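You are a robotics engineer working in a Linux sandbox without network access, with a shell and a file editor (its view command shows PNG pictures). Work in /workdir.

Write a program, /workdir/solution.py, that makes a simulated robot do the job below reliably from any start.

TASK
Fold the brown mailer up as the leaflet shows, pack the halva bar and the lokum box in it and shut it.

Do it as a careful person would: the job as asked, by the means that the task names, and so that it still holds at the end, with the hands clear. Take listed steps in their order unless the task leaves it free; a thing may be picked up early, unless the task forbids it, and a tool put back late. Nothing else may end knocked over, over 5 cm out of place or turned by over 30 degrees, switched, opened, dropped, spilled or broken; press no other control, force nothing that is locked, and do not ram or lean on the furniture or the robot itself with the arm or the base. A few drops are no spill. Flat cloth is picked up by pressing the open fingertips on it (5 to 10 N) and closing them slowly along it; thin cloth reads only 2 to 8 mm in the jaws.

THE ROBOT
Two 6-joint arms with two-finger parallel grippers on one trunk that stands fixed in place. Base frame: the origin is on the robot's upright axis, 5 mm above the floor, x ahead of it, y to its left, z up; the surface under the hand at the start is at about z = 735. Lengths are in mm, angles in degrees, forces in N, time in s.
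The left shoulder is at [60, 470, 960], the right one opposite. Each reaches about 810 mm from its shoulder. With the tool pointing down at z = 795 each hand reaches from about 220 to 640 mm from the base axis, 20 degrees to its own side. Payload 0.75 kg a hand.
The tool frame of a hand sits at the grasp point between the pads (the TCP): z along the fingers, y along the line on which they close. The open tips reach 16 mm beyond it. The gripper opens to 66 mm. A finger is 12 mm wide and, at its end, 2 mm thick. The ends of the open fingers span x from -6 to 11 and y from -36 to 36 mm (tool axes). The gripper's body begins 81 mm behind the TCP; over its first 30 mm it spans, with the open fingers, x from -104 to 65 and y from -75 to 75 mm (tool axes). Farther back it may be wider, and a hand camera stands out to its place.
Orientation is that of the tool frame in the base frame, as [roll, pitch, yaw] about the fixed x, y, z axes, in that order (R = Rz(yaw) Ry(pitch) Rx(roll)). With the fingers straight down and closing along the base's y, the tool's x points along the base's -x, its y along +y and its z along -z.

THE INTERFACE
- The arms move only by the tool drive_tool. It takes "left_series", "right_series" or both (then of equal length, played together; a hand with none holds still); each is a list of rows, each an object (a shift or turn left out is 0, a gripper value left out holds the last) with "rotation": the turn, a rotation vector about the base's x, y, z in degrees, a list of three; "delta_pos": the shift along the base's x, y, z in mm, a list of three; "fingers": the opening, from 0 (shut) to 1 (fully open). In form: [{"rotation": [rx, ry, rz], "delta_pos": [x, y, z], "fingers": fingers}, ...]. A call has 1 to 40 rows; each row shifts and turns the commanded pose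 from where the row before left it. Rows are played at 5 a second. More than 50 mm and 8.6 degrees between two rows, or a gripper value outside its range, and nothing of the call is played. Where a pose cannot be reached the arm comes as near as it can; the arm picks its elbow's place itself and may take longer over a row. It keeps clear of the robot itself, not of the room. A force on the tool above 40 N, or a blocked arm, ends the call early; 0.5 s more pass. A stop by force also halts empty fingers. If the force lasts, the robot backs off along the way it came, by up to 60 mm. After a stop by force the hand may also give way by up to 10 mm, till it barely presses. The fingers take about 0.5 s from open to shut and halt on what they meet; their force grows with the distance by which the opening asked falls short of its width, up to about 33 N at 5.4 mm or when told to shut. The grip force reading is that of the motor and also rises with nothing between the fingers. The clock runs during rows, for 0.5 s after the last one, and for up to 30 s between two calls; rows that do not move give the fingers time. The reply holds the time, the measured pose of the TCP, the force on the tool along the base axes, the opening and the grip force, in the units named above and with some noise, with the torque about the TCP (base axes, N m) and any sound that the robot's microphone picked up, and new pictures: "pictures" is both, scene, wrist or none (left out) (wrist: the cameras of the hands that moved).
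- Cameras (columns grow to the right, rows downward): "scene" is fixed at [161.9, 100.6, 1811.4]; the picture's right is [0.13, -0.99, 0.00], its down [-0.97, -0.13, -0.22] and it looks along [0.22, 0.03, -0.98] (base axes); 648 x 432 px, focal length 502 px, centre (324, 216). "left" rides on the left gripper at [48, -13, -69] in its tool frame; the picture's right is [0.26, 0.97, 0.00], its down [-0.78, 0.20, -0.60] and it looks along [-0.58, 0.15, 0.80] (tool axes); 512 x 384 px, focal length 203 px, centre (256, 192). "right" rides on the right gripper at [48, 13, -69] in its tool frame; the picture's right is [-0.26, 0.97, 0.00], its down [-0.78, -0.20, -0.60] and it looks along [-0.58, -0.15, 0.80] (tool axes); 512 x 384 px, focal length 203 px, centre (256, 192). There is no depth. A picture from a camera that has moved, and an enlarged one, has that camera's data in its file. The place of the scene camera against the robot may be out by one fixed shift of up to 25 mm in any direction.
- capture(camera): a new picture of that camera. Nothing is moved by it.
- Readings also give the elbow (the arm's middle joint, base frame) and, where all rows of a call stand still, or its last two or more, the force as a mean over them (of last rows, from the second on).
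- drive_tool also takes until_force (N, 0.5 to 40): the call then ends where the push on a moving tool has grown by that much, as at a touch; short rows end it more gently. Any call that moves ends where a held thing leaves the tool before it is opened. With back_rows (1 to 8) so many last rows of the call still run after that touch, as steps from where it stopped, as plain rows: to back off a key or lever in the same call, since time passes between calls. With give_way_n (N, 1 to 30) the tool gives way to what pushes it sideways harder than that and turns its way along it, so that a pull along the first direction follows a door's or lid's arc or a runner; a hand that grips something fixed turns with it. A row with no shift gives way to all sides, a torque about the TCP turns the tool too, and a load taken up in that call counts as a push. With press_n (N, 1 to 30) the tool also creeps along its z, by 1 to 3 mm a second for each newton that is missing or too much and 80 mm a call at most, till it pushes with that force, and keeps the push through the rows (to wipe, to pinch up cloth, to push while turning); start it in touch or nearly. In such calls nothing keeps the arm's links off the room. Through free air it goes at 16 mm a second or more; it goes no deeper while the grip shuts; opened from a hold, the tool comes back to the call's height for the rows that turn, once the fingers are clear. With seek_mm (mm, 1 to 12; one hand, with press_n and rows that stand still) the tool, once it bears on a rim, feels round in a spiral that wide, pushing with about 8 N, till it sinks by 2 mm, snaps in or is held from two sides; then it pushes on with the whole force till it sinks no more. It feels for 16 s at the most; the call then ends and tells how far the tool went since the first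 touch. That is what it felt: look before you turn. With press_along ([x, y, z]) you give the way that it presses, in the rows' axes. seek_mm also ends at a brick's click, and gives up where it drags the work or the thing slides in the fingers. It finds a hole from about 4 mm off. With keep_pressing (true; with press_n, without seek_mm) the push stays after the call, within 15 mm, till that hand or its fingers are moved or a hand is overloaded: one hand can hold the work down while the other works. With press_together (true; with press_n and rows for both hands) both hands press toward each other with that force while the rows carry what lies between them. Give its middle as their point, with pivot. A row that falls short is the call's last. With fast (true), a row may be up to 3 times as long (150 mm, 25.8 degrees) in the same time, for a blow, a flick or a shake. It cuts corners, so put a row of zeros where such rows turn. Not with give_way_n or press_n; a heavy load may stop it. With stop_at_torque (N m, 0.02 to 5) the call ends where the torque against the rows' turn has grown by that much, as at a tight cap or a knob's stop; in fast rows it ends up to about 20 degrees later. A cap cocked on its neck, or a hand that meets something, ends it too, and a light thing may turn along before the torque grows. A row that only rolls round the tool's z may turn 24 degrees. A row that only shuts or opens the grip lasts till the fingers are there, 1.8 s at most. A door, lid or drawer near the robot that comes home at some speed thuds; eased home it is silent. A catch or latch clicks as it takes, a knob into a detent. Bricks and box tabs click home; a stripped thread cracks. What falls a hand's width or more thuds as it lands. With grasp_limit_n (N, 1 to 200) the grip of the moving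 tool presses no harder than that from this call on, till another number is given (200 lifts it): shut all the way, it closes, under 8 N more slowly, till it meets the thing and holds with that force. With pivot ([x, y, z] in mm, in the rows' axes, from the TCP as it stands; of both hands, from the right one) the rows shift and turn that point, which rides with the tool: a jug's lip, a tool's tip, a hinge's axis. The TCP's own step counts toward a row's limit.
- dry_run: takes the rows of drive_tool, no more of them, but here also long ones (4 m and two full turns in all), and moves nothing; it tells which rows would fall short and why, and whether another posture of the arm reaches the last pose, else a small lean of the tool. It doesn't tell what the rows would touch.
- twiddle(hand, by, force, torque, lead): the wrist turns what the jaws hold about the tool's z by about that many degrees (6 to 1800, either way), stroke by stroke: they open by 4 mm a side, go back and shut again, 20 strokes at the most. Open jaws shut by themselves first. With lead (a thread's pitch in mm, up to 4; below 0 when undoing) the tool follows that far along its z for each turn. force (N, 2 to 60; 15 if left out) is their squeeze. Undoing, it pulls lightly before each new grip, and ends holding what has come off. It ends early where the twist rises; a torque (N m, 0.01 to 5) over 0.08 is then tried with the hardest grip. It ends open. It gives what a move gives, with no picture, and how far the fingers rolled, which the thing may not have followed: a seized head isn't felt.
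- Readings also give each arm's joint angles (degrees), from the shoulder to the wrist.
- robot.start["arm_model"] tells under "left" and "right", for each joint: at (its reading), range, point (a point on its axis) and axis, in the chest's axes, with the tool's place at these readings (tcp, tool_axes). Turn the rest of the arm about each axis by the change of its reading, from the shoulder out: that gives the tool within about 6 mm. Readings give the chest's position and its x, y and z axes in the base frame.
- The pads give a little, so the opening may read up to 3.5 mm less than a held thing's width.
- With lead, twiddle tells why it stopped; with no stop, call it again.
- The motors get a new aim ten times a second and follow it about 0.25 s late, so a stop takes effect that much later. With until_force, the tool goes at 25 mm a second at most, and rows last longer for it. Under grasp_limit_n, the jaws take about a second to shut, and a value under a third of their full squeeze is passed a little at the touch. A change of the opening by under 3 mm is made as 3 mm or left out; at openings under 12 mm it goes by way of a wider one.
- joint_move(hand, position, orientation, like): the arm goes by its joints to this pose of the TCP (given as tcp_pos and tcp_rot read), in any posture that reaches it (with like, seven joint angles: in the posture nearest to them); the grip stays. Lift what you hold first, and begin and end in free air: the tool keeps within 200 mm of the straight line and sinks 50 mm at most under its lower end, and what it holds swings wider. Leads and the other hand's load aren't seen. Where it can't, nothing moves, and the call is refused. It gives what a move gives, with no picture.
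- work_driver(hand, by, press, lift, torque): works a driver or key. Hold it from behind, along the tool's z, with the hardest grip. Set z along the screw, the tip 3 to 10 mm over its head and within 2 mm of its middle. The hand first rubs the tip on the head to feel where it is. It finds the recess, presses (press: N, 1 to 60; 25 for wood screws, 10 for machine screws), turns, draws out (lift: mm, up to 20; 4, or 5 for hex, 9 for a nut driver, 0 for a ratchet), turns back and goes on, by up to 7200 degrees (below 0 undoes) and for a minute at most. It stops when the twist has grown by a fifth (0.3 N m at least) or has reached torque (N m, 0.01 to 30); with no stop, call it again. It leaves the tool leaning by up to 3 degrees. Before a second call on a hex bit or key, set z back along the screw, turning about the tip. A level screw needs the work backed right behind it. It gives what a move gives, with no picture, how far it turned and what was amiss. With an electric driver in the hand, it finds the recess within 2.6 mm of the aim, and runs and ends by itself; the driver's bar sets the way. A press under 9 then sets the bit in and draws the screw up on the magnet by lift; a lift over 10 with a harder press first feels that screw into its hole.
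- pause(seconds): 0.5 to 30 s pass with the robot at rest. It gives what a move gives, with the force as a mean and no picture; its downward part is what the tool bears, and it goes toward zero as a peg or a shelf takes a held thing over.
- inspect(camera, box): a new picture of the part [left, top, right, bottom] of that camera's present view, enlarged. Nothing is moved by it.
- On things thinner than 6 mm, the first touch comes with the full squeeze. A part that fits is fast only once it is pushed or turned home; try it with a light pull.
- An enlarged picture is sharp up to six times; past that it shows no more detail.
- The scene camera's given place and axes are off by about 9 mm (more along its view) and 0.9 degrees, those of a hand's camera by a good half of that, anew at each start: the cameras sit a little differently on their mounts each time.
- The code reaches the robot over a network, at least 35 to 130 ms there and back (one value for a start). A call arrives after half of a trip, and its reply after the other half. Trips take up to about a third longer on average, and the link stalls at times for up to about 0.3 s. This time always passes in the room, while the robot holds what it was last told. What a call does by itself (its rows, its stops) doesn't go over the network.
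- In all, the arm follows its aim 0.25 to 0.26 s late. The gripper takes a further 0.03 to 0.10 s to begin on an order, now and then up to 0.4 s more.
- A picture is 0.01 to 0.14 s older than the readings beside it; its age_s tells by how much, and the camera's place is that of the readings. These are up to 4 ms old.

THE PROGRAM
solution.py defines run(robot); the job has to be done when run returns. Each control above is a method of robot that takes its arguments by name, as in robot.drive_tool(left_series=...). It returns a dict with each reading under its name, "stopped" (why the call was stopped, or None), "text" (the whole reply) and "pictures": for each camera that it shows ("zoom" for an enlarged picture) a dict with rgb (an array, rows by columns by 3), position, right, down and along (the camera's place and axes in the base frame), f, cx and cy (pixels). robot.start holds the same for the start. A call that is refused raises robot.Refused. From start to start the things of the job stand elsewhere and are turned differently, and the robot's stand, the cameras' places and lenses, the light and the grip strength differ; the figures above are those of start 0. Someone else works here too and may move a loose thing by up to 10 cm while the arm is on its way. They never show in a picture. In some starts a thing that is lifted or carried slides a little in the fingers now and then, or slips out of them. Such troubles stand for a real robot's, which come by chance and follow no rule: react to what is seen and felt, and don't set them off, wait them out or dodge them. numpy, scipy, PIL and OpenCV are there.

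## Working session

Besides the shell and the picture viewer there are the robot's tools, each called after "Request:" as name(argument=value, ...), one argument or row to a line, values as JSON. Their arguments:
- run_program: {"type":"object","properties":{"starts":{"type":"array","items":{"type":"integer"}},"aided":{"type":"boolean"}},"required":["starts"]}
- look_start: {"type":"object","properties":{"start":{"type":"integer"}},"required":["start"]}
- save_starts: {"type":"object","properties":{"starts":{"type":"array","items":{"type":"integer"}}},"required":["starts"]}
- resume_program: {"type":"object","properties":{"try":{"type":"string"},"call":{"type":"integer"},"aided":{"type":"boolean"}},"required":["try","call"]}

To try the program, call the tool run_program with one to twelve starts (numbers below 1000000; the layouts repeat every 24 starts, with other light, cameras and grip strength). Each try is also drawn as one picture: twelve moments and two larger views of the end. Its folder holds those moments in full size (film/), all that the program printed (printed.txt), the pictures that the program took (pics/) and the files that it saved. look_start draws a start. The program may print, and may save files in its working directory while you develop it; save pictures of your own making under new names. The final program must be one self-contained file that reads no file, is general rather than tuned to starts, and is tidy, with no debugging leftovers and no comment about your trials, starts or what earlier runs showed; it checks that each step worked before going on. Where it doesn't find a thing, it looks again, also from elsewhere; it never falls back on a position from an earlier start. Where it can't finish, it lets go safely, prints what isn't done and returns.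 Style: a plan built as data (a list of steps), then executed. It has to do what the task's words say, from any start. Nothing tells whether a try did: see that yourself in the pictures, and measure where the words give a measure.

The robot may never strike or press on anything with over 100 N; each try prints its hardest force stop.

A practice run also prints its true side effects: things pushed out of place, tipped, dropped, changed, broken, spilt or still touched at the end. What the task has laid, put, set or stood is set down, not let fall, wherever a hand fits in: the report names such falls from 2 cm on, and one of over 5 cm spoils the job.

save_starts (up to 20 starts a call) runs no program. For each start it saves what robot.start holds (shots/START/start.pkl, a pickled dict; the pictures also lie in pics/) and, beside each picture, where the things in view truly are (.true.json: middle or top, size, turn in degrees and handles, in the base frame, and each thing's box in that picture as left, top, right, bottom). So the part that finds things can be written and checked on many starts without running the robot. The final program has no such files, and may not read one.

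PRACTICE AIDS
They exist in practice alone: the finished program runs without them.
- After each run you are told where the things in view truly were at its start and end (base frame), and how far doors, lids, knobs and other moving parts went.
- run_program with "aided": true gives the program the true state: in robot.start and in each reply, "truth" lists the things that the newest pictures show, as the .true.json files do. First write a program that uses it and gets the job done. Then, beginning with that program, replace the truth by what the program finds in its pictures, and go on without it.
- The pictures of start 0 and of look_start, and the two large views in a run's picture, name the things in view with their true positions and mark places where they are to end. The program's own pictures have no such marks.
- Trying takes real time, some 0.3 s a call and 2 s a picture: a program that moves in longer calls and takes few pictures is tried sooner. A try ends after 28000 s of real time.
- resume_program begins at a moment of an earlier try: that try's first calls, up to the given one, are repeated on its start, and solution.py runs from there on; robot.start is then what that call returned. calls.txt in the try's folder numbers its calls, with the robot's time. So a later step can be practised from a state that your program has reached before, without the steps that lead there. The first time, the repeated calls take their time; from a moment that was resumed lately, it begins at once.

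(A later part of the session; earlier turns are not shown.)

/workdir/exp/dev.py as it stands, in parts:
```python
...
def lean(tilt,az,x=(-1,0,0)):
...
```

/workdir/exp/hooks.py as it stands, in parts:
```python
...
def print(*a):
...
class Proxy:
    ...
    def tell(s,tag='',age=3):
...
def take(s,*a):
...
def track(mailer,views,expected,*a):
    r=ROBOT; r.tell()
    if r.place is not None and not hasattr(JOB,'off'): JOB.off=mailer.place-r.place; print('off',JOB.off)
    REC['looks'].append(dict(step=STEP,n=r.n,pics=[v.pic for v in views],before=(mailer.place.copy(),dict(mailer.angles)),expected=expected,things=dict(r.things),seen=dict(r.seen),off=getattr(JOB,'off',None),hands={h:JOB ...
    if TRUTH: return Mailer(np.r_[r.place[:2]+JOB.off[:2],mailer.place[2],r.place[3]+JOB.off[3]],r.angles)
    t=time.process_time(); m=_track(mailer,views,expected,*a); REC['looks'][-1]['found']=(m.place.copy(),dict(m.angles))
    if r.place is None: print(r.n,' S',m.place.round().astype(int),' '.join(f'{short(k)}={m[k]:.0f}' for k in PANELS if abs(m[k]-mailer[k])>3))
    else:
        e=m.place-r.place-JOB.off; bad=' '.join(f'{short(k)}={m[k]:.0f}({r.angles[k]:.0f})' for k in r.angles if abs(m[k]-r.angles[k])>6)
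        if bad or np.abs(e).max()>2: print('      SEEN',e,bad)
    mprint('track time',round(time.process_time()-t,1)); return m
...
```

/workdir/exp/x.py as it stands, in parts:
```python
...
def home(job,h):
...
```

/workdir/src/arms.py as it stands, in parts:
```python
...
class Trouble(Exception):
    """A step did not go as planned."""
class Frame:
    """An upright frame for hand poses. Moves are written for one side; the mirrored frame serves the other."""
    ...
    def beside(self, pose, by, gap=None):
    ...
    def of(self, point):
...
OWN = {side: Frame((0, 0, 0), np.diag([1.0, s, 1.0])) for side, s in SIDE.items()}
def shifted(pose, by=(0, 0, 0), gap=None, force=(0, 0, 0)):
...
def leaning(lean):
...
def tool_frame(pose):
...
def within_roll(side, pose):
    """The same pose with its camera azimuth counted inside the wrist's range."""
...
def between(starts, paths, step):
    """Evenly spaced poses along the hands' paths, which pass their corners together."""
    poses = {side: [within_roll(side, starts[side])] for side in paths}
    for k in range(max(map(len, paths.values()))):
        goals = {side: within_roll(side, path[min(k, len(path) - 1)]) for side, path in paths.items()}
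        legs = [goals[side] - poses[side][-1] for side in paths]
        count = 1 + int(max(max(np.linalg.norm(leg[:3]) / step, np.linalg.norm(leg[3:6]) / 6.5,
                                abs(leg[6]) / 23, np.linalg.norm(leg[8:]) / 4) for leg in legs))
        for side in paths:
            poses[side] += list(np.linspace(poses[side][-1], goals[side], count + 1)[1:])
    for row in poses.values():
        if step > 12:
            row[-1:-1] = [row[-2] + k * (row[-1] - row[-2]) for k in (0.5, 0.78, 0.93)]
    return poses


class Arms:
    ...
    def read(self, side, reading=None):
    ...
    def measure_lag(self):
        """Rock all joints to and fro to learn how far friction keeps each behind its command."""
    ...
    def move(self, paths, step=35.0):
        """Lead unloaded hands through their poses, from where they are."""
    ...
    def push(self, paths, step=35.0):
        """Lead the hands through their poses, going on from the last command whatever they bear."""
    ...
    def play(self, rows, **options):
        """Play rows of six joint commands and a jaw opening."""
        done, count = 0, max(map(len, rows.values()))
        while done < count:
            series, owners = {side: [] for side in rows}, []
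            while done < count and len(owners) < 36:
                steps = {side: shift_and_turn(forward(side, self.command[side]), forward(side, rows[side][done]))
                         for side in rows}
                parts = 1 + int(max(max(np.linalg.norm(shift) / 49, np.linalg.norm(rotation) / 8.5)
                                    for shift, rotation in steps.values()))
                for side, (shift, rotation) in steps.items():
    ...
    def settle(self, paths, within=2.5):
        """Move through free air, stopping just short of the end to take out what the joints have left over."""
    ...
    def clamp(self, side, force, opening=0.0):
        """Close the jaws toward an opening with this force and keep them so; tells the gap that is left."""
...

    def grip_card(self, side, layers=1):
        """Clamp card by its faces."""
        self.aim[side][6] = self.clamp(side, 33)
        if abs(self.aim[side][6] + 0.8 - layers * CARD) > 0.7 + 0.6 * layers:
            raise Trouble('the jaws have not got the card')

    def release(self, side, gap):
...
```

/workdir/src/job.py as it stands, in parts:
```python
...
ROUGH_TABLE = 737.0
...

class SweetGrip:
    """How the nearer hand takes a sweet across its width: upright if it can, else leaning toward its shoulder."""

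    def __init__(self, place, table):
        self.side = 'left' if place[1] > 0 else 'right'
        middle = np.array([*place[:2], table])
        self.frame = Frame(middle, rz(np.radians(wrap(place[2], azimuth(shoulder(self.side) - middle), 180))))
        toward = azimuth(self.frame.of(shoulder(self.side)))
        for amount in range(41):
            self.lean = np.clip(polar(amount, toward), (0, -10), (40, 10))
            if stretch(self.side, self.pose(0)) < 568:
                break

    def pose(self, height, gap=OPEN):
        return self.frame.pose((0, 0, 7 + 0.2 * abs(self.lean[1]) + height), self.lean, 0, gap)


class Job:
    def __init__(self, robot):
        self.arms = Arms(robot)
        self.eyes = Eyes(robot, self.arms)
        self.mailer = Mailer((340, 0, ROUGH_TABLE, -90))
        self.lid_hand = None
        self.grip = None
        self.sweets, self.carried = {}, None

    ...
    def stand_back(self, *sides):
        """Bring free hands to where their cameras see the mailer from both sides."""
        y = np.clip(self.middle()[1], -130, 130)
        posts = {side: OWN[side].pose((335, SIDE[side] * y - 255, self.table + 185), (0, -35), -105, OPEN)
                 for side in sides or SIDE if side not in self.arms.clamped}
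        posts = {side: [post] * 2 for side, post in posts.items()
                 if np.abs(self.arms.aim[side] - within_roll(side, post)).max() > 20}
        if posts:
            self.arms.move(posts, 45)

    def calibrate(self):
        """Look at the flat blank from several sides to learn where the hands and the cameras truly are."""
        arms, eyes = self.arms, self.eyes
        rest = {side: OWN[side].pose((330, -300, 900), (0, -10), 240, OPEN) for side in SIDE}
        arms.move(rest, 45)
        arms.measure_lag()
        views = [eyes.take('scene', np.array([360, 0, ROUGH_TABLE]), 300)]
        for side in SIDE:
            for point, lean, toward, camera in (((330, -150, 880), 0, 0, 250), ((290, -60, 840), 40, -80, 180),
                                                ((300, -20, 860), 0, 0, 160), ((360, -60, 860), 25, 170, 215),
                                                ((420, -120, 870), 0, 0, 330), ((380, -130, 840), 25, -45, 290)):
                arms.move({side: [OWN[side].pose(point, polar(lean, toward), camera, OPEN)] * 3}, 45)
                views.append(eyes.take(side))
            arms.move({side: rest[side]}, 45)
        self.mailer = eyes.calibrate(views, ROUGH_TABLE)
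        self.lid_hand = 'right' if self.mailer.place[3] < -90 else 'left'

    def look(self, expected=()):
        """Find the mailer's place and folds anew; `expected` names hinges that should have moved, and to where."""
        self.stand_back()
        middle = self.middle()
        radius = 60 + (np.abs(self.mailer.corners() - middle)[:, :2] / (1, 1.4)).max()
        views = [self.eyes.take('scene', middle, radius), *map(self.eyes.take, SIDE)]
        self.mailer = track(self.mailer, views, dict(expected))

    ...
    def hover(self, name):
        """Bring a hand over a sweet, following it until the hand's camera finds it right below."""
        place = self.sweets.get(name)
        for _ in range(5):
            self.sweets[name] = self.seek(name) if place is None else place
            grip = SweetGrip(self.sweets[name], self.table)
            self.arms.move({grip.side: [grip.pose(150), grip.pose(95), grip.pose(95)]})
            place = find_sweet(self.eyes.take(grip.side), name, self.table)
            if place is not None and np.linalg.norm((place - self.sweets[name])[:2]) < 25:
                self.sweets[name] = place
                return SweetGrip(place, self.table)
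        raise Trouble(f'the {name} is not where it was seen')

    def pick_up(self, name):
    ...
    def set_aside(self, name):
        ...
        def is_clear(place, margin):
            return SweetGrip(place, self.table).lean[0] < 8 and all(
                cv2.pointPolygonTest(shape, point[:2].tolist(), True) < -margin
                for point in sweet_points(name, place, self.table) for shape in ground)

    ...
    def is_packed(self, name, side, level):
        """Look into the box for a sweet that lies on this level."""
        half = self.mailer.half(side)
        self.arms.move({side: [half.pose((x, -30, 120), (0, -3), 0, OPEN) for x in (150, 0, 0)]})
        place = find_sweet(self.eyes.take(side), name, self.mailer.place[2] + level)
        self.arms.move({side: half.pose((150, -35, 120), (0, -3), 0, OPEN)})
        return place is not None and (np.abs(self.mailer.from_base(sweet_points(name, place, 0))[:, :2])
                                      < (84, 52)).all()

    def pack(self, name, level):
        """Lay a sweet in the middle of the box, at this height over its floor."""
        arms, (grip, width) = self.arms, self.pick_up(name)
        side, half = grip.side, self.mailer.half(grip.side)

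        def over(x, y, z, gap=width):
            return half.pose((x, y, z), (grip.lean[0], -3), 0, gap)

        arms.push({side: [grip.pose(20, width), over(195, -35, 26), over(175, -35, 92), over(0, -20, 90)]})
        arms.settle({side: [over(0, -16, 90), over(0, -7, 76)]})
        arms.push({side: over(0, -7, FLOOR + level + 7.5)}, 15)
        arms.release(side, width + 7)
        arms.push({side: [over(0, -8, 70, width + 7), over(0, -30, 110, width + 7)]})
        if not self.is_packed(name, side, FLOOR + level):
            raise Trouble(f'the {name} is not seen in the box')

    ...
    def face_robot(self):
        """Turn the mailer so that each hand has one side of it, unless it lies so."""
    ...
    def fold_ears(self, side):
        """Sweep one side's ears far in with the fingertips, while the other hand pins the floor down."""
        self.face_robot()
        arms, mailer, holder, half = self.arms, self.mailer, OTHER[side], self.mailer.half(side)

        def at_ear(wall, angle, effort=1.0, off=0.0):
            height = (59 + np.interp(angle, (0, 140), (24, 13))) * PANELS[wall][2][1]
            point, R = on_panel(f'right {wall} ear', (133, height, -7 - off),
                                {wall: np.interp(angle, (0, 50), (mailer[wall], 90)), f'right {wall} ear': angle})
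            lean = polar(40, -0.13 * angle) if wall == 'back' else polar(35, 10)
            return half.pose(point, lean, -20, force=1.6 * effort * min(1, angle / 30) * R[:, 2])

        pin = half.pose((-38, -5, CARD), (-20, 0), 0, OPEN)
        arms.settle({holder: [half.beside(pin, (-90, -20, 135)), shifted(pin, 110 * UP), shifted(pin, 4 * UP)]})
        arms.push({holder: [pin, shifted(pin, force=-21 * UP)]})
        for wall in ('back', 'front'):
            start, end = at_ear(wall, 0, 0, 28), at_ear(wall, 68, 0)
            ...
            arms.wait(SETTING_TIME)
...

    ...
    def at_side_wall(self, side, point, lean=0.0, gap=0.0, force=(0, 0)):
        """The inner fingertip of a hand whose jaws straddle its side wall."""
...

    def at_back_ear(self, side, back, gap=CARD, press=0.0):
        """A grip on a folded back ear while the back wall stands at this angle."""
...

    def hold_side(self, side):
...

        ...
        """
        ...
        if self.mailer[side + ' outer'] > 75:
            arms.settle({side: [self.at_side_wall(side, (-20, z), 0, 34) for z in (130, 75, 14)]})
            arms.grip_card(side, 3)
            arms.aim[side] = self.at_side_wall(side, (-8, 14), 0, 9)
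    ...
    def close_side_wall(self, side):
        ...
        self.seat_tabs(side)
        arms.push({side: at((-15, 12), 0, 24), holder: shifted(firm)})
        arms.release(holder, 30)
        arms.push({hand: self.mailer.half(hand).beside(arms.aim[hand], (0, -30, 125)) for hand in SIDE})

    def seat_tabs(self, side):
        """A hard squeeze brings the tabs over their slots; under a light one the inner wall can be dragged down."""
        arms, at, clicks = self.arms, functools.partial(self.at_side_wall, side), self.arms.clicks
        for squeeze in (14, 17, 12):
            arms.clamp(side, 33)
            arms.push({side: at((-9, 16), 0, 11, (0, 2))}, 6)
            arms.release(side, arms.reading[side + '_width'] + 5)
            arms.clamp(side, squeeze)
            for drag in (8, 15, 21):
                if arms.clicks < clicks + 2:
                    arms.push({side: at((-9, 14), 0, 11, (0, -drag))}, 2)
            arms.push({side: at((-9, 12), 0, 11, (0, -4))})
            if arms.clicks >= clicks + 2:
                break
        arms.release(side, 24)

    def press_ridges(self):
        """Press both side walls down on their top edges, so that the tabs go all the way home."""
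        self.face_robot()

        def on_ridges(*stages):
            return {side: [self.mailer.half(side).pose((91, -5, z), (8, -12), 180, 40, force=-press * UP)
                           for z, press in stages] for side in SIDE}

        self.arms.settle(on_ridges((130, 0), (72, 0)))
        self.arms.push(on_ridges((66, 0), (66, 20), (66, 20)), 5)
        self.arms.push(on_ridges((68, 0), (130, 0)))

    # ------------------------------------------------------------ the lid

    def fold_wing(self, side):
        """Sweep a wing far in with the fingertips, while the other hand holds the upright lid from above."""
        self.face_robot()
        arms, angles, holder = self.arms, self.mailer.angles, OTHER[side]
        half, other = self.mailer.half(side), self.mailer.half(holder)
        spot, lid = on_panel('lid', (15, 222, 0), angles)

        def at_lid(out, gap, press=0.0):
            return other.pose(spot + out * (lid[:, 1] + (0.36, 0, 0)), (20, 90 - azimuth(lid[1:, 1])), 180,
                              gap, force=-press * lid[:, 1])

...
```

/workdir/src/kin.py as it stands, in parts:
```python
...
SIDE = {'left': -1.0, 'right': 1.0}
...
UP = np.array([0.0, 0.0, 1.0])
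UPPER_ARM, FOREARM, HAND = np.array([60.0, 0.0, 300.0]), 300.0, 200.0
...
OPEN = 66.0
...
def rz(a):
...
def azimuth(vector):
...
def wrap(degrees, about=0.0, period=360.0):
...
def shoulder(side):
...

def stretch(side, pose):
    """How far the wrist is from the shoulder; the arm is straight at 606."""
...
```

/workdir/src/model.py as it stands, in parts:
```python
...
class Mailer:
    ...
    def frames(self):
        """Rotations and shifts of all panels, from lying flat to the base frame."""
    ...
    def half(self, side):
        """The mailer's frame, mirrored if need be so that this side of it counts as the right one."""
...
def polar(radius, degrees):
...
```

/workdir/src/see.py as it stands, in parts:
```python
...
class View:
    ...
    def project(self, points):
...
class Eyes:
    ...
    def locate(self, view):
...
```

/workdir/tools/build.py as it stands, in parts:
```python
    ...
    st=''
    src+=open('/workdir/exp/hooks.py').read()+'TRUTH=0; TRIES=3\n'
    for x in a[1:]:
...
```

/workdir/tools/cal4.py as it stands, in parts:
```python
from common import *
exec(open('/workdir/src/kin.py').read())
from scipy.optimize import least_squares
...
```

```bash
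cd /workdir; for R in runs/081_*; do echo $R; cut -c1-170 $R/out.txt | tail -70; done
```

```text
runs/081_start10
65  T  [340  82 747 -35]  
       halva bar [349 492 754   0   0]
== 2 make room beside the lokum box (call 65, 111.5 s)
93  T  [340  82 747 -35]  
       lokum box [ 516 -324  755 -180    0]
== 3 turn the blank sideways (call 93, 155.6 s)
100  T  [347  65 747 -20]  
103  T  [347  65 747 -20]  
== 4 lift the edge of the front wall (call 103, 170.6 s)
115  T  [347  67 747 -20]  front=6
127  T  [347  64 747 -20]  front=26
== 5 lift the edge of the flap (call 127, 217.9 s)
   ! 133 stopped in row 5 (left hand): the held thing left the tool; the commanded pose is now the measured one
139  T  [347  62 747 -21]  flap=26
== 6 fold up the front wall (call 139, 244.7 s)
148  T  [345  27 747  -9]  front=86 LfEa=-8 RfEa=-8
== 7 raise the back wall (call 148, 272.6 s)
160  T  [341  32 747  -9]  back=50 flap=-3
== 8 fold up the back wall (call 160, 303.1 s)
170  T  [342  29 748  -8]  front=90 back=72
== 9 fold in the left ears (call 170, 332.6 s)
177  T  [346  -1 747 -90]  
196  T  [346  -1 747 -90]  LfEa=88 LbEa=87
== 10 fold in the right ears (call 196, 410.9 s)
214  T  [346  -1 747 -90]  RfEa=86 RbEa=87
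== 11 fold up the right outer wall (call 214, 473.8 s)
230  T  [356  38 747 -89]  ROu=42
== 12 fold up the left outer wall (call 230, 513.8 s)
246  T  [357 -37 747 -90]  LOu=43
== 13 lock the left inner wall (call 246, 553.2 s)
255  T  [357 -38 747 -90]  front=86 back=75
   ! 287 heard: click, click
295  T  [353 -38 747 -90]  LfEa=90 LbEa=90 LOu=90 LTo=80 LIn=100
== 14 lock the right inner wall (call 295, 626.2 s)
304  T  [354 -39 747 -90]  back=88
   ! 318 heard: click, click
327  T  [353 -38 747 -90]  RfEa=90 ROu=90 RTo=80 RIn=99
== 15 press the side walls home (call 327, 678.2 s)
335  T  [353 -38 747 -90]  LTo=86 LIn=94 RbEa=90 RTo=91 RIn=88
== 16 pack the halva bar (call 335, 699.0 s)
355  T  [352 -35 747 -89]  front=89?
       halva bar [346 -37 757 -89   0]
== 17 pack the lokum box (call 355, 733.7 s)
   ! 368 stopped in row 4 (right hand): the force on the tool passed its limit at 51 N (the readings are from after the stop); the commanded pose is now the me
pack the lokum box: stopped in row 4 (right hand): the force on the tool passed its limit at 51 N (the readings are from after the stop); the commanded pose is now the me
377  T  [ 269   97  747 -110]  back=91 flap=4
       halva bar [ 262   93  757 -106    0]
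       lokum box [ 515 -319  755 -179    0]
   ! 385 right hand out of reach, approached as far as the arm can: row 12 (row 12: the arm would meet the robot's body; short by 17.0 mm and 3.0 degrees)
pack the lokum box: an arm could not reach its pose
395  T  [ 267   99  747 -112]  
       lokum box [ 512 -318  755 -178    0]
   ! 405 right hand out of reach, approached as far as the arm can: row 12 (row 12: the arm would meet the robot's body; short by 21.0 mm and 3.0 degrees)
pack the lokum box: an arm could not reach its pose
414  T  [ 268  100  747 -112]  
       lokum box [ 503 -316  755 -178    0]
   ! 422 right hand out of reach, approached as far as the arm can: row 11 (row 11: the arm would meet the robot's body; short by 21.0 mm and 3.0 degrees)
pack the lokum box: an arm could not reach its pose
431  T  [ 268  101  747 -112]  lid=2
       halva bar [ 260   97  757 -108    0]
       lokum box [ 500 -315  755 -178    0]
   ! 439 right hand out of reach, approached as far as the arm can: row 11 (row 11: the arm would meet the robot's body; short by 22.0 mm and 3.0 degrees)
pack the lokum box: an arm could not reach its pose
448  T  [ 268  101  747 -113]  
   ! 458 right hand out of reach, approached as far as the arm can: row 11 (row 11: the arm would meet the robot's body; short by 23.0 mm and 4.0 degrees)
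pack the lokum box: an arm could not reach its pose
467  T  [ 268  101  747 -113]  
       lokum box [ 495 -313  755 -178    0]
FAILED 17 pack the lokum box
end 467 938.5
runs/081_start13
== 0 find the mailer (call 1, 0.0 s)
37  T  [ 305 -168  736 -103]  
       halva bar [376 143 743 -14   0]
       lokum box [ 426 -535  744    8    0]
off [-1.3 -5.   0.  -1.1]
== 1 make room beside the halva bar (call 37, 65.2 s)
65  T  [ 305 -168  736 -103]  
       halva bar [376 316 743   1   0]
== 2 make room beside the lokum box (call 65, 107.7 s)
81  T  [ 305 -168  736 -103]  
== 3 turn the blank sideways (call 81, 133.1 s)
88  T  [ 329 -112  736 -134]  
95  T  [ 349  -62  736 -159]  
98  T  [ 349  -62  736 -159]  
== 4 lift the edge of the front wall (call 98, 162.4 s)
110  T  [ 349  -60  736 -159]  
122  T  [ 349  -60  736 -159]  front=4
134  T  [ 348  -57  736 -159]  front=25
== 5 lift the edge of the flap (call 134, 231.8 s)
146  T  [ 349  -57  736 -159]  flap=26
== 6 fold up the front wall (call 146, 258.7 s)
155  T  [ 347  -23  736 -170]  front=85 LfEa=-8 RfEa=-8
== 7 raise the back wall (call 155, 285.6 s)
167  T  [ 344  -26  736 -170]  back=50 flap=-3
== 8 fold up the back wall (call 167, 315.7 s)
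177  T  [ 345  -25  736 -170]  front=89 back=73 LfEa=-6 RfEa=-6
== 9 fold in the left ears (call 177, 345.1 s)
184  T  [350   6 736 -90]  
202  T  [350   6 736 -90]  LfEa=89 LbEa=84
== 10 fold in the right ears (call 202, 421.3 s)
220  T  [350   6 736 -90]  RfEa=90 RbEa=84
== 11 fold up the right outer wall (call 220, 483.4 s)
236  T  [359  41 736 -88]  ROu=42
== 12 fold up the left outer wall (call 236, 522.0 s)
252  T  [361 -32 736 -90]  LOu=42
== 13 lock the left inner wall (call 252, 561.0 s)
259  T  [361 -32 736 -90]  front=87 back=75
299  T  [357 -32 736 -90]  LbEa=90 LOu=90 LTo=74 LIn=106 RfEa=88 ROu=40
== 14 lock the right inner wall (call 299, 629.8 s)
307  T  [356 -32 736 -90]  back=86
   ! 330 heard: click, click
339  T  [356 -32 736 -90]  LTo=76 LIn=103 RbEa=90 ROu=90 RTo=81 RIn=99
== 15 press the side walls home (call 339, 692.2 s)
   ! 342 heard: click, click
347  T  [356 -32 736 -90]  LTo=86 LIn=93 RTo=94 RIn=86
== 16 pack the halva bar (call 347, 712.8 s)
368  T  [355 -30 736 -90]  front=89? back=89?
       halva bar [349 -31 746 -91   0]
== 17 pack the lokum box (call 368, 747.5 s)
389  T  [355 -30 736 -91]  
       lokum box [346 -32 765  90   0]
== 18 fold in the right wing (call 389, 781.1 s)
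406  T  [353 -29 736 -92]  RWi=94
       halva bar [346 -30 746 -93   0]
== 19 fold in the left wing (call 406, 828.9 s)
423  T  [353 -29 736 -92]  LWi=92
       lokum box [343 -31 765  88   0]
== 20 fold the flap (call 423, 876.8 s)
437  T  [355 -29 736 -92]  
fold the flap: the jaws have not got the card
450  T  [355 -29 736 -92]  
FAILED 20 fold the flap
end 450 942.8
runs/081_start20
== 0 find the mailer (call 1, 0.0 s)
find the mailer: the flat mailer is not to be seen
39  T  [ 313   22  738 -127]  
       halva bar [425 334 746 -53   0]
       lokum box [ 284 -313  746  -42    0]
off [ 27. -22.  -1.  37.]
find the mailer: the flat mailer is not to be seen
77  T  [ 313   22  738 -127]  
FAILED 0 find the mailer
end 77 133.1
runs/081_start3
== 0 find the mailer (call 1, 0.0 s)
37  T  [310  43 745 -81]  
       halva bar [455 352 753 133   0]
       lokum box [ 572 -127  753  166    0]
off [ 2.6 -3.3  1.2  0.3]
== 1 make room beside the halva bar (call 37, 65.3 s)
65  T  [310  43 745 -81]  
       halva bar [478 403 753 180   0]
== 2 make room beside the lokum box (call 65, 105.2 s)
make room beside the lokum box: the lokum box is not where it was seen
90  T  [310  43 745 -81]  
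make room beside the lokum box: the lokum box is not where it was seen
114  T  [310  43 745 -81]  
make room beside the lokum box: the lokum box is not where it was seen
138  T  [310  43 745 -81]  
make room beside the lokum box: the lokum box is not where it was seen
162  T  [310  43 745 -81]  
make room beside the lokum box: the lokum box is not where it was seen
186  T  [310  43 745 -81]  
FAILED 2 make room beside the lokum box
end 186 351.2
```

```bash
cd /workdir && sed -n '/== 13/,/== 15/p' runs/081_start13/moves.txt | cut -c1-130; ls runs/081_start3/pics | sort -V | tail -12 | tr '\n' ' '; python3 tools/mont.py view/a.png 4 0.75 $(ls runs/081_start3/pics/*right.png | sort -V | tail -4) $(ls runs/081_start20/pics/*zoom.png | sort -V | head -2)  $(ls runs/081_start20/pics/*left.png | sort -V | tail -1) $(ls runs/081_start20/pics/*right.png | sort -V | tail -1)
```

```text
== 13 lock the left inner wall (call 252, 561.0 s)
253 r [96.9 29.2 45.9] e[-1.7  0.8  2.7] F[ 5.  -5.6  2.9] w29.3
254 r [98.3 34.  31.1] e[-0.3  1.6  1.3] F[ 3.5 -2.9  3.4] w29.3
255 clamp right (33,) 2.0 33.6
256 r [99.  31.6 26.3] e[0.4 3.3 0.7] F[-6.4  6.6  7.8] w2.0
259  T  [361 -32 736 -90]  front=87 back=75
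260 l [-224.9   -2.2   67.4] e[-0.3  0.8  3.5] F[1.4 1.1 3.7] w0.0
261 l [-223.    -3.    50.1] e[0.2 0.  0.1] F[2.1 2.2 3.2] w0.0
262 l [-147.9   -5.1   88.6] e[ 0.3 -2.1 -1.4] F[-6.4 -4.   0.3] w14.7
263 l [-68.8  -6.1  90.6] e[-0.6 -3.1 -2.4] F[-10.1  -6.3   2.9] w57.4
264 r [100.4  27.3  21.8] e[ 1.7  1.5 -0.4] F[-4.4  5.4  9.1] w1.8
265 l [-53.4  -3.7  67.8] e[-1.2 -0.7 -1.2] F[-9.5 -5.7  3.1] w54.3
266 l [-54.3  -4.2  24.7] e[ 1.9 -1.2 -0.3] F[-5.8 -2.6  4.3] w44.7
267 l [-67.6  -4.1  14.5] e[ 4.6 -1.1  2.5] F[2.3 2.1 5.2] w27.7
268 clamp left (33,) 8.4 21.9
269 l [-87.   -2.8  14.2] e[ 2.2  0.2 -1.8] F[11.2  6.4 -6.9] w8.4
271 clamp left (14,) 8.4 22.8
272 l [-88.2  -2.1  14.2] e[1.  0.9 0.2] F[5.  3.8 7.2] w8.4
273 l [-88.3  -2.1  14.3] e[0.9 0.9 0.3] F[ 4.4  1.2 14. ] w8.4
274 l [-88.4  -2.   14.4] e[0.8 1.  0.4] F[ 3.8  2.9 18.4] w8.4
275 l [-88.2  -2.1  14.1] e[1.  0.9 2.1] F[-2.3 -3.   8.9] w8.4
276 clamp left (33,) 8.4 22.3
277 l [-88.1  -2.3  14. ] e[ 1.1  0.7 -2. ] F[ 7.5  3.6 -1.5] w8.4
279 clamp left (17,) 8.4 20.5
280 l [-89.5  -2.4  14.7] e[-0.3  0.6  0.7] F[6.2 1.9 7.8] w8.4
281 l [-89.6  -2.3  14.7] e[-0.4  0.7  0.7] F[ 0.8  0.5 16.3] w8.4
282 l [-89.6  -2.3  14.7] e[-0.4  0.7  0.7] F[ 4.2  3.7 18. ] w8.4
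283 l [-89.5  -2.4  14.5] e[-0.3  0.6  2.5] F[ 0.6 -0.9 10.5] w8.4
284 clamp left (33,) 8.4 20.8
285 l [-89.4  -2.5  14.3] e[-0.2  0.5 -1.7] F[ 4.3  0.8 -0.1] w8.4
287 clamp left (12,) 8.4 20.2
288 l [-90.2  -2.9  14.1] e[-1.   0.1  0.1] F[0.5 0.8 6.2] w8.4
289 l [-90.3  -2.8  14.2] e[-1.1  0.2  0.2] F[ 2.3  0.  14.8] w8.4
290 l [-90.4  -2.8  14.2] e[-1.2  0.2  0.2] F[ 0.7  0.2 19.6] w8.4
291 l [-90.2  -2.9  14.1] e[-1.   0.1  2.1] F[-7.  -5.  11.4] w8.4
293 l [-85.3  -4.5   6.4] e[-2.1 -1.5 -5.6] F[-2.7 -2.2 -0.9] w24.4 r [99.  22.4 20.1] e[ 0.4 -3.4 -2.1] F[-1.4  0.5  0.4] w1.8
295 l [-84.2 -33.5 131.4] e[-1.  -0.5 -5.6] F[-0.2 -0.3 -4.9] w24.4 r [100.7  -5.2 142.4] e[ 2.1 -1.  -4.8] F[-0.8  1.2 -5.2] w29.
296 l [-253.5  -29.4  185.7] e[0.8 0.4 2.2] F[ 2.8  6.8 -1.9] w66.0 r [256.5 -21.  185. ] e[ 0.8 -1.4  1.5] F[-0.5 -0.6  1.7] w63.
299  T  [357 -32 736 -90]  LbEa=90 LOu=90 LTo=74 LIn=106 RfEa=88 ROu=40
== 14 lock the right inner wall (call 299, 629.8 s)
300 l [-76.6  -2.7  32. ] e[1.6 0.3 4. ] F[0.2 0.6 2.7] w34.1
301 l [-77.4  -3.2  14.6] e[ 0.8 -0.2  0.6] F[0.3 1.7 2.6] w34.1
302 clamp left (33,) 8.1 32.9
303 l [-91.   -3.3  14.1] e[-0.8 -0.3  0.1] F[ 2.5  1.3 14.5] w8.1
304 r [284.7 -13.8 183.3] e[ 0.9  1.2 -0.2] F[-2.7  6.3 -1.1] w63.8
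307  T  [356 -32 736 -90]  back=86
308 r [223.8  -0.2  65.2] e[-0.8  2.8  1.2] F[0.5 1.4 3.7] w0.0
309 r [222.6  -3.4  49.9] e[-0.6 -0.4 -0.1] F[-0.4  2.4  3.8] w0.0
310 r [148.3  -3.9  90.9] e[ 0.1 -0.9  0.9] F[ 1.1 -1.  -4.4] w14.7
311 r [69.  -2.9 91.5] e[ 0.8  0.1 -1.5] F[ 7.6 -2.   3.9] w57.6
312 l [-91.1  -2.2  14. ] e[-0.9 -0.2 -0. ] F[ 1.4  1.1 14.1] w8.1
313 r [53.3 -2.5 68.7] e[ 1.1  0.5 -0.3] F[ 7.8 -3.2  4.1] w54.6
314 r [57.7 -1.7 27.4] e[1.5 1.3 2.4] F[ 6.7 -2.9  4.7] w42.9
315 r [72.6 -1.8 14.4] e[0.4 1.2 2.4] F[ 0.7 -0.2  7. ] w26.8
316 clamp right (33,) 8.4 26.5
317 r [89.7 -2.2 15.3] e[ 0.5  0.8 -0.7] F[-9.   4.8 -7.6] w8.4
319 clamp right (14,) 8.4 22.1
320 r [90.3 -1.9 16.8] e[1.1 1.1 2.8] F[0.5 0.2 8.9] w8.4
321 r [90.3 -1.9 16.5] e[1.1 1.1 2.5] F[-2.8  2.3 16.5] w8.4
322 r [90.2 -2.1 16.3] e[1.  0.9 2.3] F[-1.   1.7 21.8] w8.4
323 r [90.3 -1.9 16.3] e[1.1 1.1 4.3] F[ 6.8 -4.7 16. ] w8.4
324 clamp right (33,) 8.4 22.2
325 r [90.5 -1.9 16.8] e[1.3 1.1 0.8] F[-5.   3.  -1.1] w8.4
327 clamp right (17,) 8.6 15.2
328 r [90.8 -3.  16.4] e[ 1.6 -0.   2.4] F[-1.3  0.7  8.5] w8.6
329 r [90.6 -3.  16.1] e[ 1.4 -0.   2.1] F[-2.5  2.6 16.9] w8.6
   ! 330 heard: click, click
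330 r [90.2 -3.  15.6] e[1.  0.  1.6] F[-1.   0.8 21.3] w8.6
331 r [90.2 -2.7 15.6] e[1.  0.3 3.6] F[ 3.1 -3.2 15.6] w8.6
333 r [86.3 -6.6  7.6] e[ 3.1 -3.6 -4.4] F[ 0.4 -1.6 -0.8] w23.5 l [-91.3  -2.3  13.6] e[-1.1 -0.3 -0.4] F[0.5 1.8 3.9] w8.1
335 l [-81.2 -33.9 132.7] e[-1.4 -1.9 -6.3] F[-0.5 -0.3 -4.9] w30.1 r [ 83.2 -33.9 134.2] e[ 0.  -0.9 -2.8] F[-0.9  0.2 -5.2] w23.
336 l [-225.2  -23.7  186.4] e[1.2 0.5 2.9] F[ 4.4  6.4 -1. ] w64.2 r [283.4 -16.5 183.3] e[-0.1 -2.6 -0.2] F[ 0.7 -6.2 -0.2] w65.
339  T  [356 -32 736 -90]  LTo=76 LIn=103 RbEa=90 ROu=90 RTo=81 RIn=99
== 15 press the side walls home (call 339, 692.2 s)
203_right.json 203_right.png 204_scene.json 204_scene.png 207_right.json 207_right.png 211_zoom.json 211_zoom.png 212_left.json 212_left.png 213_right.json 213_right.png 
```

View /workdir/view/a.png

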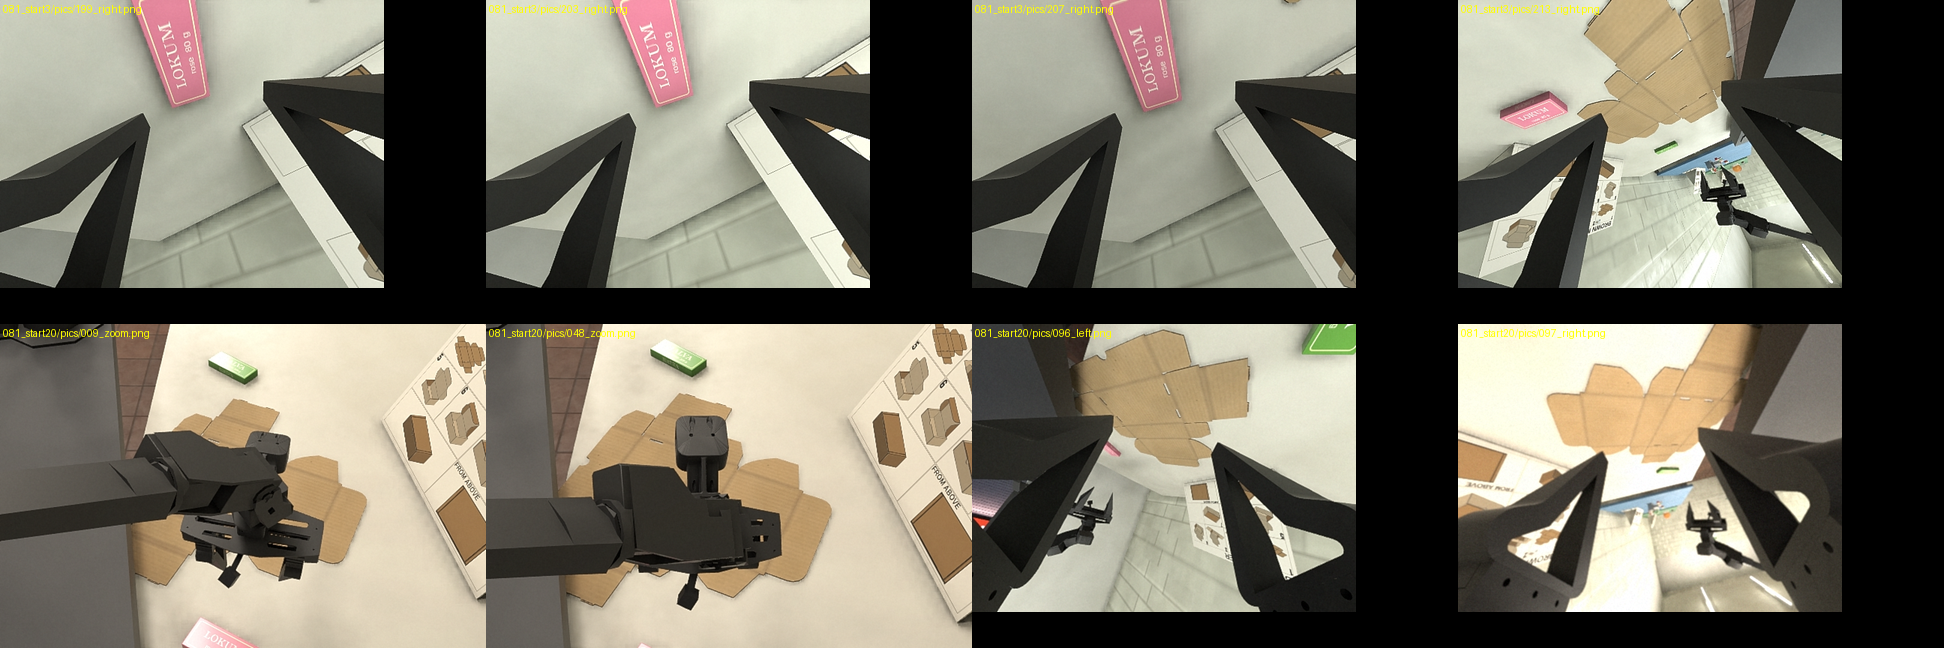

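```bash
cd /workdir && python3 - <<'EOF'
import pickle
for s in (13,10):
    R=pickle.load(open(f'runs/081_start{s}/rec.pkl','rb'))
    for L in R['looks'][8:28:2]: print(s,L['step'],L['n'],'stale:',[k for k,n in L['seen'].items() if n<L['n']-2])
EOF
python3 tools/mont.py view/a.png 6 0.5 $(ls runs/081_start13/pics/*.png | sort -V | grep -v /000_ | tail -69 | head -36)
```

```text
13 4 134 stale: ['left back ear', 'right inner', 'right top', 'left wing']
13 6 155 stale: ['left wing', 'right wing', 'lid']
13 8 177 stale: ['left top', 'left inner', 'left wing', 'flap']
13 9 202 stale: ['front', 'back', 'lid', 'flap']
13 11 236 stale: ['front', 'back', 'lid', 'flap']
13 13 259 stale: ['left outer', 'left top', 'left wing']
13 14 307 stale: ['right outer', 'right wing', 'flap']
13 15 347 stale: ['front', 'back', 'lid', 'flap']
13 17 389 stale: ['front', 'back', 'lid', 'flap']
13 19 423 stale: ['front', 'left back ear', 'back', 'lid']
10 6 148 stale: ['left wing', 'lid', 'right wing', 'right inner', 'leaflet']
10 8 170 stale: ['flap', 'right wing', 'right top', 'right inner', 'leaflet']
10 9 196 stale: ['back', 'lid', 'flap', 'front', 'leaflet']
10 11 230 stale: ['back', 'lid', 'flap', 'front', 'leaflet']
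10 13 255 stale: ['left wing', 'left outer', 'flap', 'left front ear', 'leaflet']
10 14 304 stale: ['flap', 'right wing', 'right outer', 'right top', 'leaflet']
10 15 335 stale: ['back', 'lid', 'flap', 'front', 'leaflet']
10 17 377 stale: ['right back ear', 'right front ear', 'right outer', 'right inner', 'leaflet']
10 17 414 stale: ['back', 'front', 'right front ear', 'right inner', 'leaflet']
10 17 448 stale: ['back', 'front', 'right front ear', 'right inner', 'leaflet']
```

View /workdir/view/a.png

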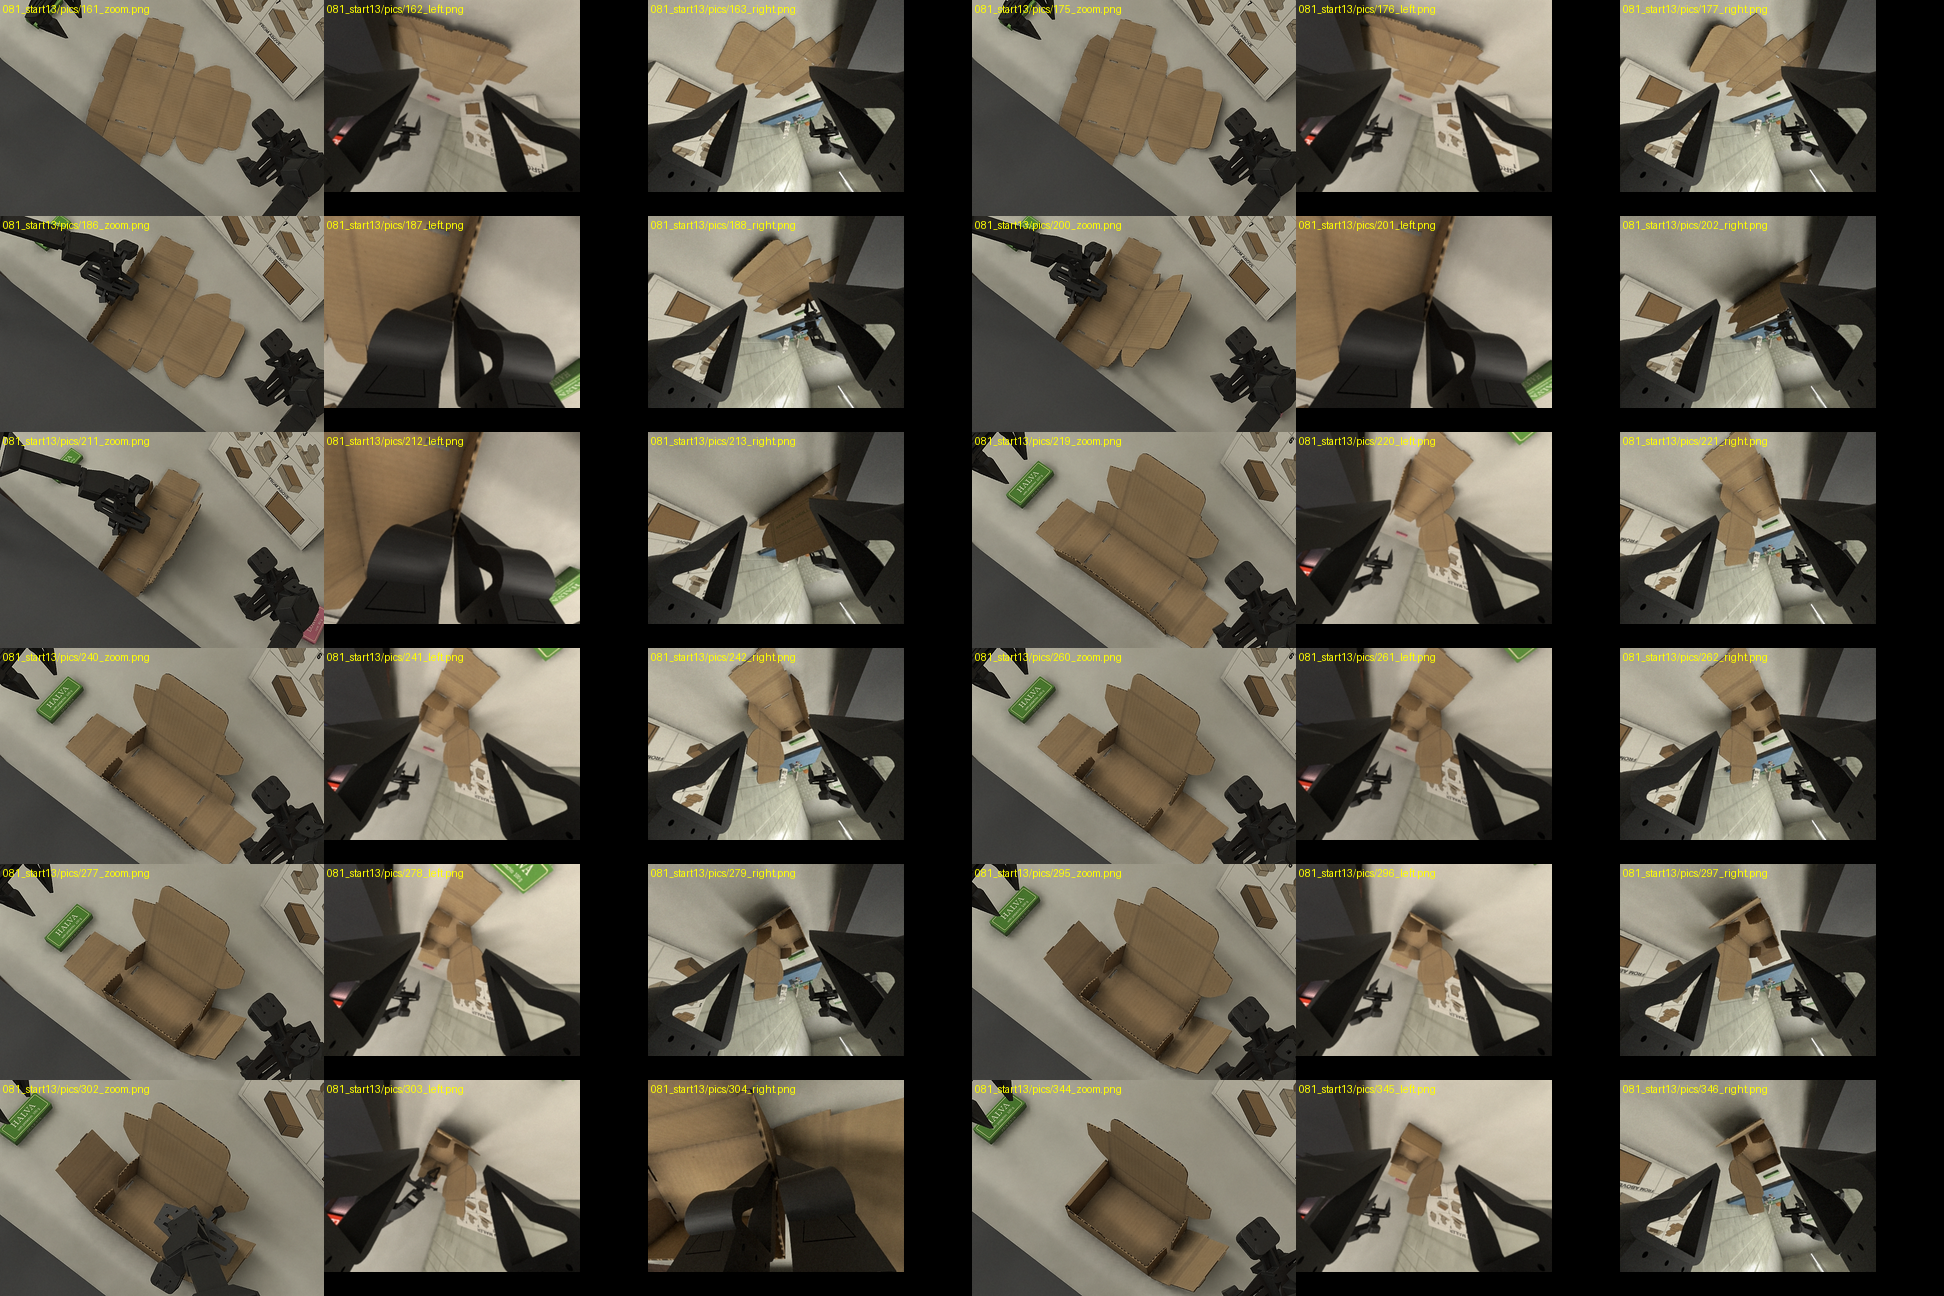

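```bash
cd /workdir && python3 - <<'EOF'
j=open('src/job.py').read()
def rep(a,b,cnt=1):
    global j
    assert j.count(a)>=1,a
    j=j.replace(a,b)
i=j.index('class SweetGrip'); k=j.index('class Job')
j=j[:i]+'''class SweetGrip:
    """How the nearer hand takes a sweet across its width: upright if it can, else leaning toward its shoulder.

    The hand's camera is turned inward, which keeps the long bracket opposite it away from the mailer.
    """

    def __init__(self, place, table):
        self.side = 'left' if place[1] > 0 else 'right'
        middle, s = np.array([*place[:2], table]), SIDE[self.side]
        ahead = azimuth(middle - shoulder(self.side))
        self.frame = Frame(middle, rz(np.radians(ahead + s * max(wrap(s * (place[2] - ahead), 94, 180), 16))))
        toward = azimuth(self.frame.of(shoulder(self.side)))
        for amount in range(41):
            self.lean = np.clip(polar(amount, toward), (-25, -10), (25, 10))
            if stretch(self.side, self.pose(0)) < 568:
                break

    def pose(self, height, gap=OPEN, shift=0.0):
        point = (shift, 0, 7 + 0.2 * abs(self.lean[1])) + height * leaning(self.lean)[:, 2]
        return self.frame.pose(point, self.lean, 0, gap)


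'''+j[k:]
rep("[grip.pose(150), grip.pose(95), grip.pose(95)]","[grip.pose(z, OPEN, 15) for z in (150, 95, 95)]")
rep("SweetGrip(place, self.table).lean[0] < 8","abs(SweetGrip(place, self.table).lean[0]) < 8")
rep('''        self.arms.move({side: [half.pose((x, -30, 120), (0, -3), 0, OPEN) for x in (150, 0, 0)]})
''','''        self.arms.move({side: [half.pose((-15, -30, 120), (0, -3), 180, OPEN)] * 2})
''')
rep("half.pose((150, -35, 120), (0, -3), 0, OPEN)","half.pose((190, -35, 150), (15, -3), 180, OPEN)")
rep('''        arms, (grip, width) = self.arms, self.pick_up(name)
        side, half''','''        self.face_robot()
        arms, (grip, width) = self.arms, self.pick_up(name)
        side, half''')
rep("(grip.lean[0], -3), 0, gap)","(-grip.lean[0], -3), 180, gap)")
rep('''[grip.pose(20, width), over(195, -35, 26), over(175, -35, 92), over(0, -20, 90)]})''','''[grip.pose(15, width), over(*half.of(grip.pose(15)[:3])), over(190, -25, 22),
                          over(175, -25, 88), over(0, -20, 88)]})''')
rep("[over(0, -16, 90), over(0, -7, 76)]","[over(0, -16, 88), over(0, -7, 76)]")
# scene camera blocked by an arm
rep('''        rest = {side: OWN[side].pose((330, -300, 900), (0, -10), 240, OPEN) for side in SIDE}
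        arms.move(rest, 45)
        arms.measure_lag()
        views = [eyes.take('scene', np.array([360, 0, ROUGH_TABLE]), 300)]
''','''        rest = {side: OWN[side].pose((330, -300, 900), (0, -10), 240, OPEN) for side in SIDE}
        arms.move(rest, 45)
        arms.measure_lag()
        views = [self.overview(np.array([360, 0, ROUGH_TABLE]), 300)]
''')
rep('''    def calibrate(self):''','''    def overview(self, middle, radius):
        """The scene camera's picture of a part of the table; a free hand that is in its way steps aside for it."""
        arms, sight = self.arms, self.eyes.scene.position - middle
        posts = {side: arms.aim[side] for side in SIDE if side not in arms.clamped
                 and np.linalg.norm(np.cross(wrist(arms.aim[side]) - middle, sight)) < 170 * np.linalg.norm(sight)}
        arms.move({side: OWN[side].pose((380, -570, self.table + 150), (0, -15), -105, OPEN) for side in posts}, 45)
        view = self.eyes.take('scene', middle, radius)
        arms.move({side: [post] * 2 for side, post in posts.items()}, 45)
        return view

    def calibrate(self):''')
rep("[self.eyes.take('scene', middle, radius), *map","[self.overview(middle, radius), *map")
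rep('''        posts = {side: [post] * 2 for side, post in posts.items()
                 if np.abs(self.arms.aim[side] - within_roll(side, post)).max() > 20}
        if posts:
            self.arms.move(posts, 45)
''','''        self.arms.move({side: [post] * 2 for side, post in posts.items()
                        if np.abs(self.arms.aim[side] - within_roll(side, post)).max() > 20}, 45)
''')
# seating
i=j.index('    def seat_tabs'); k=j.index('    # ------------------------------------------------------------ the lid')
j=j[:i]+'''    def seat_tabs(self, side):
        """A hard squeeze brings the tabs over their slots; under a light one the inner wall can be dragged down."""
        arms, at, clicks = self.arms, functools.partial(self.at_side_wall, side), self.arms.clicks
        for _ in range(2):
            arms.clamp(side, 33)
            arms.push({side: at((-9, 16), 0, 11, (0, 2))}, 6)
            arms.ease(side, 13)
            for drag in (8, 15, 21):
                if arms.clicks < clicks + 2:
                    arms.push({side: at((-9, 14), 0, 11, (0, -drag))}, 2)
            arms.push({side: at((-9, 14), 0, 11, (0, -4))})
            if arms.clicks >= clicks + 2:
                break
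        arms.release(side, 24)
        arms.push({side: at((-15, 20), 0, 24)})

    def press_ridges(self):
        """Press both side walls down on their top edges till all four tabs have clicked home."""
        self.face_robot()
        arms = self.arms

        def on_ridges(*stages):
            return {side: [self.mailer.half(side).pose((91, -5, z), (8, -12), 180, 40, force=-press * UP)
                           for z, press in stages] for side in SIDE}

        for _ in range(3):
            arms.settle(on_ridges((130, 0), (72, 0)))
            arms.push(on_ridges((66, 0), (66, 20), (66, 20)), 5)
            arms.push(on_ridges((68, 0), (130, 0)))
            if arms.clicks >= 4:
                return
            self.look()
            for side in SIDE:
                self.straddle(side)
                self.seat_tabs(side)
                arms.push({side: self.mailer.half(side).beside(arms.aim[side], (0, -30, 120))})
                self.look()
        raise Trouble('the tabs do not click')

'''+j[k:]
rep('''            arms.settle({side: [self.at_side_wall(side, (-20, z), 0, 34) for z in (130, 75, 14)]})
''','''            self.straddle(side)
''')
rep('''    def at_back_ear(''','''    def straddle(self, side):
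        self.arms.settle({side: [self.at_side_wall(side, (-22, z), 0, 38) for z in (130, 75, 14)]})

    def at_back_ear(''')
rep("arms.push({side: at((-15, 12), 0, 24), holder: shifted(firm)})","arms.push({holder: shifted(firm)})")
rep("(0, -30, 125)","(0, -30, 120)")
open('src/job.py','w').write(j)

j=open('src/arms.py').read()
rep("max(map(len, paths.values()))","max(map(len, paths.values()), default=0)")
rep("max(map(len, rows.values()))","max(map(len, rows.values()), default=0)")
rep('''    def grip_card(''','''    def ease(self, side, force):
        """Slacken a hard grip to about this force, by closing anew to a little less than the held width."""
        width, short = self.reading[side + '_width'], 0.6
        for _ in range(4):
            self.release(side, width + 6)
            self.clamp(side, 33, width - short)
            excess = self.reading[side + '_finger_force'] - force
            if abs(excess) < 3:
                break
            short -= excess / 8

    def grip_card(''')
open('src/arms.py','w').write(j)

j=open('src/kin.py').read()
i=j.index('def stretch')
j=j[:i]+'''def wrist(pose):
    tcp, R = tool_frame(pose)
    return tcp - R[:, 2] * HAND


def stretch(side, pose):
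    """How far the wrist is from the shoulder; the arm is straight at 606."""
    return np.linalg.norm(wrist(pose) - shoulder(side))

'''
open('src/kin.py','w').write(j)

j=open('exp/hooks.py').read()
rep("    r=ROBOT; r.tell()\n",'''    r=ROBOT; n0=r.n
    if r.place is not None and any(r.seen.get(k,0)<n0-3 for k in('front','back','lid','flap')):
        w=JOB.eyes.locate(JOB.eyes.scene); R,t=mailer.frames(); p=w.project(np.array([R[k]@(0,y,0)+t[k] for k,y in((1,-90),(2,90),(3,177),(4,260))]))
        r.inspect(camera='scene',box=np.r_[np.maximum(p.min(0)-12,0),np.minimum(p.max(0)+12,w.size)].astype(int).tolist())
    r.tell(age=5)
''')
rep("mailer.place[2],r.place[3]+JOB.off[3]],r.angles)","mailer.place[2],r.place[3]+JOB.off[3]],{**mailer.angles,**expected,**{k:v for k,v in r.angles.items() if r.seen.get(k,0)>r.n-5}})")
open('exp/hooks.py','w').write(j)
EOF
python3 tools/build.py 21 081_start13 TRUTH=1 TRIES=1 2>&1; python3 -c "
import pickle; S=pickle.load(open('/workdir/runs/081_start13/states.pkl','rb')); print({k:pickle.loads(v)['n'] for k,v in S.items()})"; python3 tools/build.py 13 081_start13 TRUTH=1 TRIES=1
```

```text
resume 081_start13 call 423
{1: 37, 2: 65, 3: 81, 4: 98, 5: 134, 6: 146, 7: 155, 8: 167, 9: 177, 10: 202, 11: 220, 12: 236, 13: 252, 14: 299, 15: 339, 16: 347, 17: 368, 18: 389, 19: 406, 20: 423}
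resume 081_start13 call 252
```

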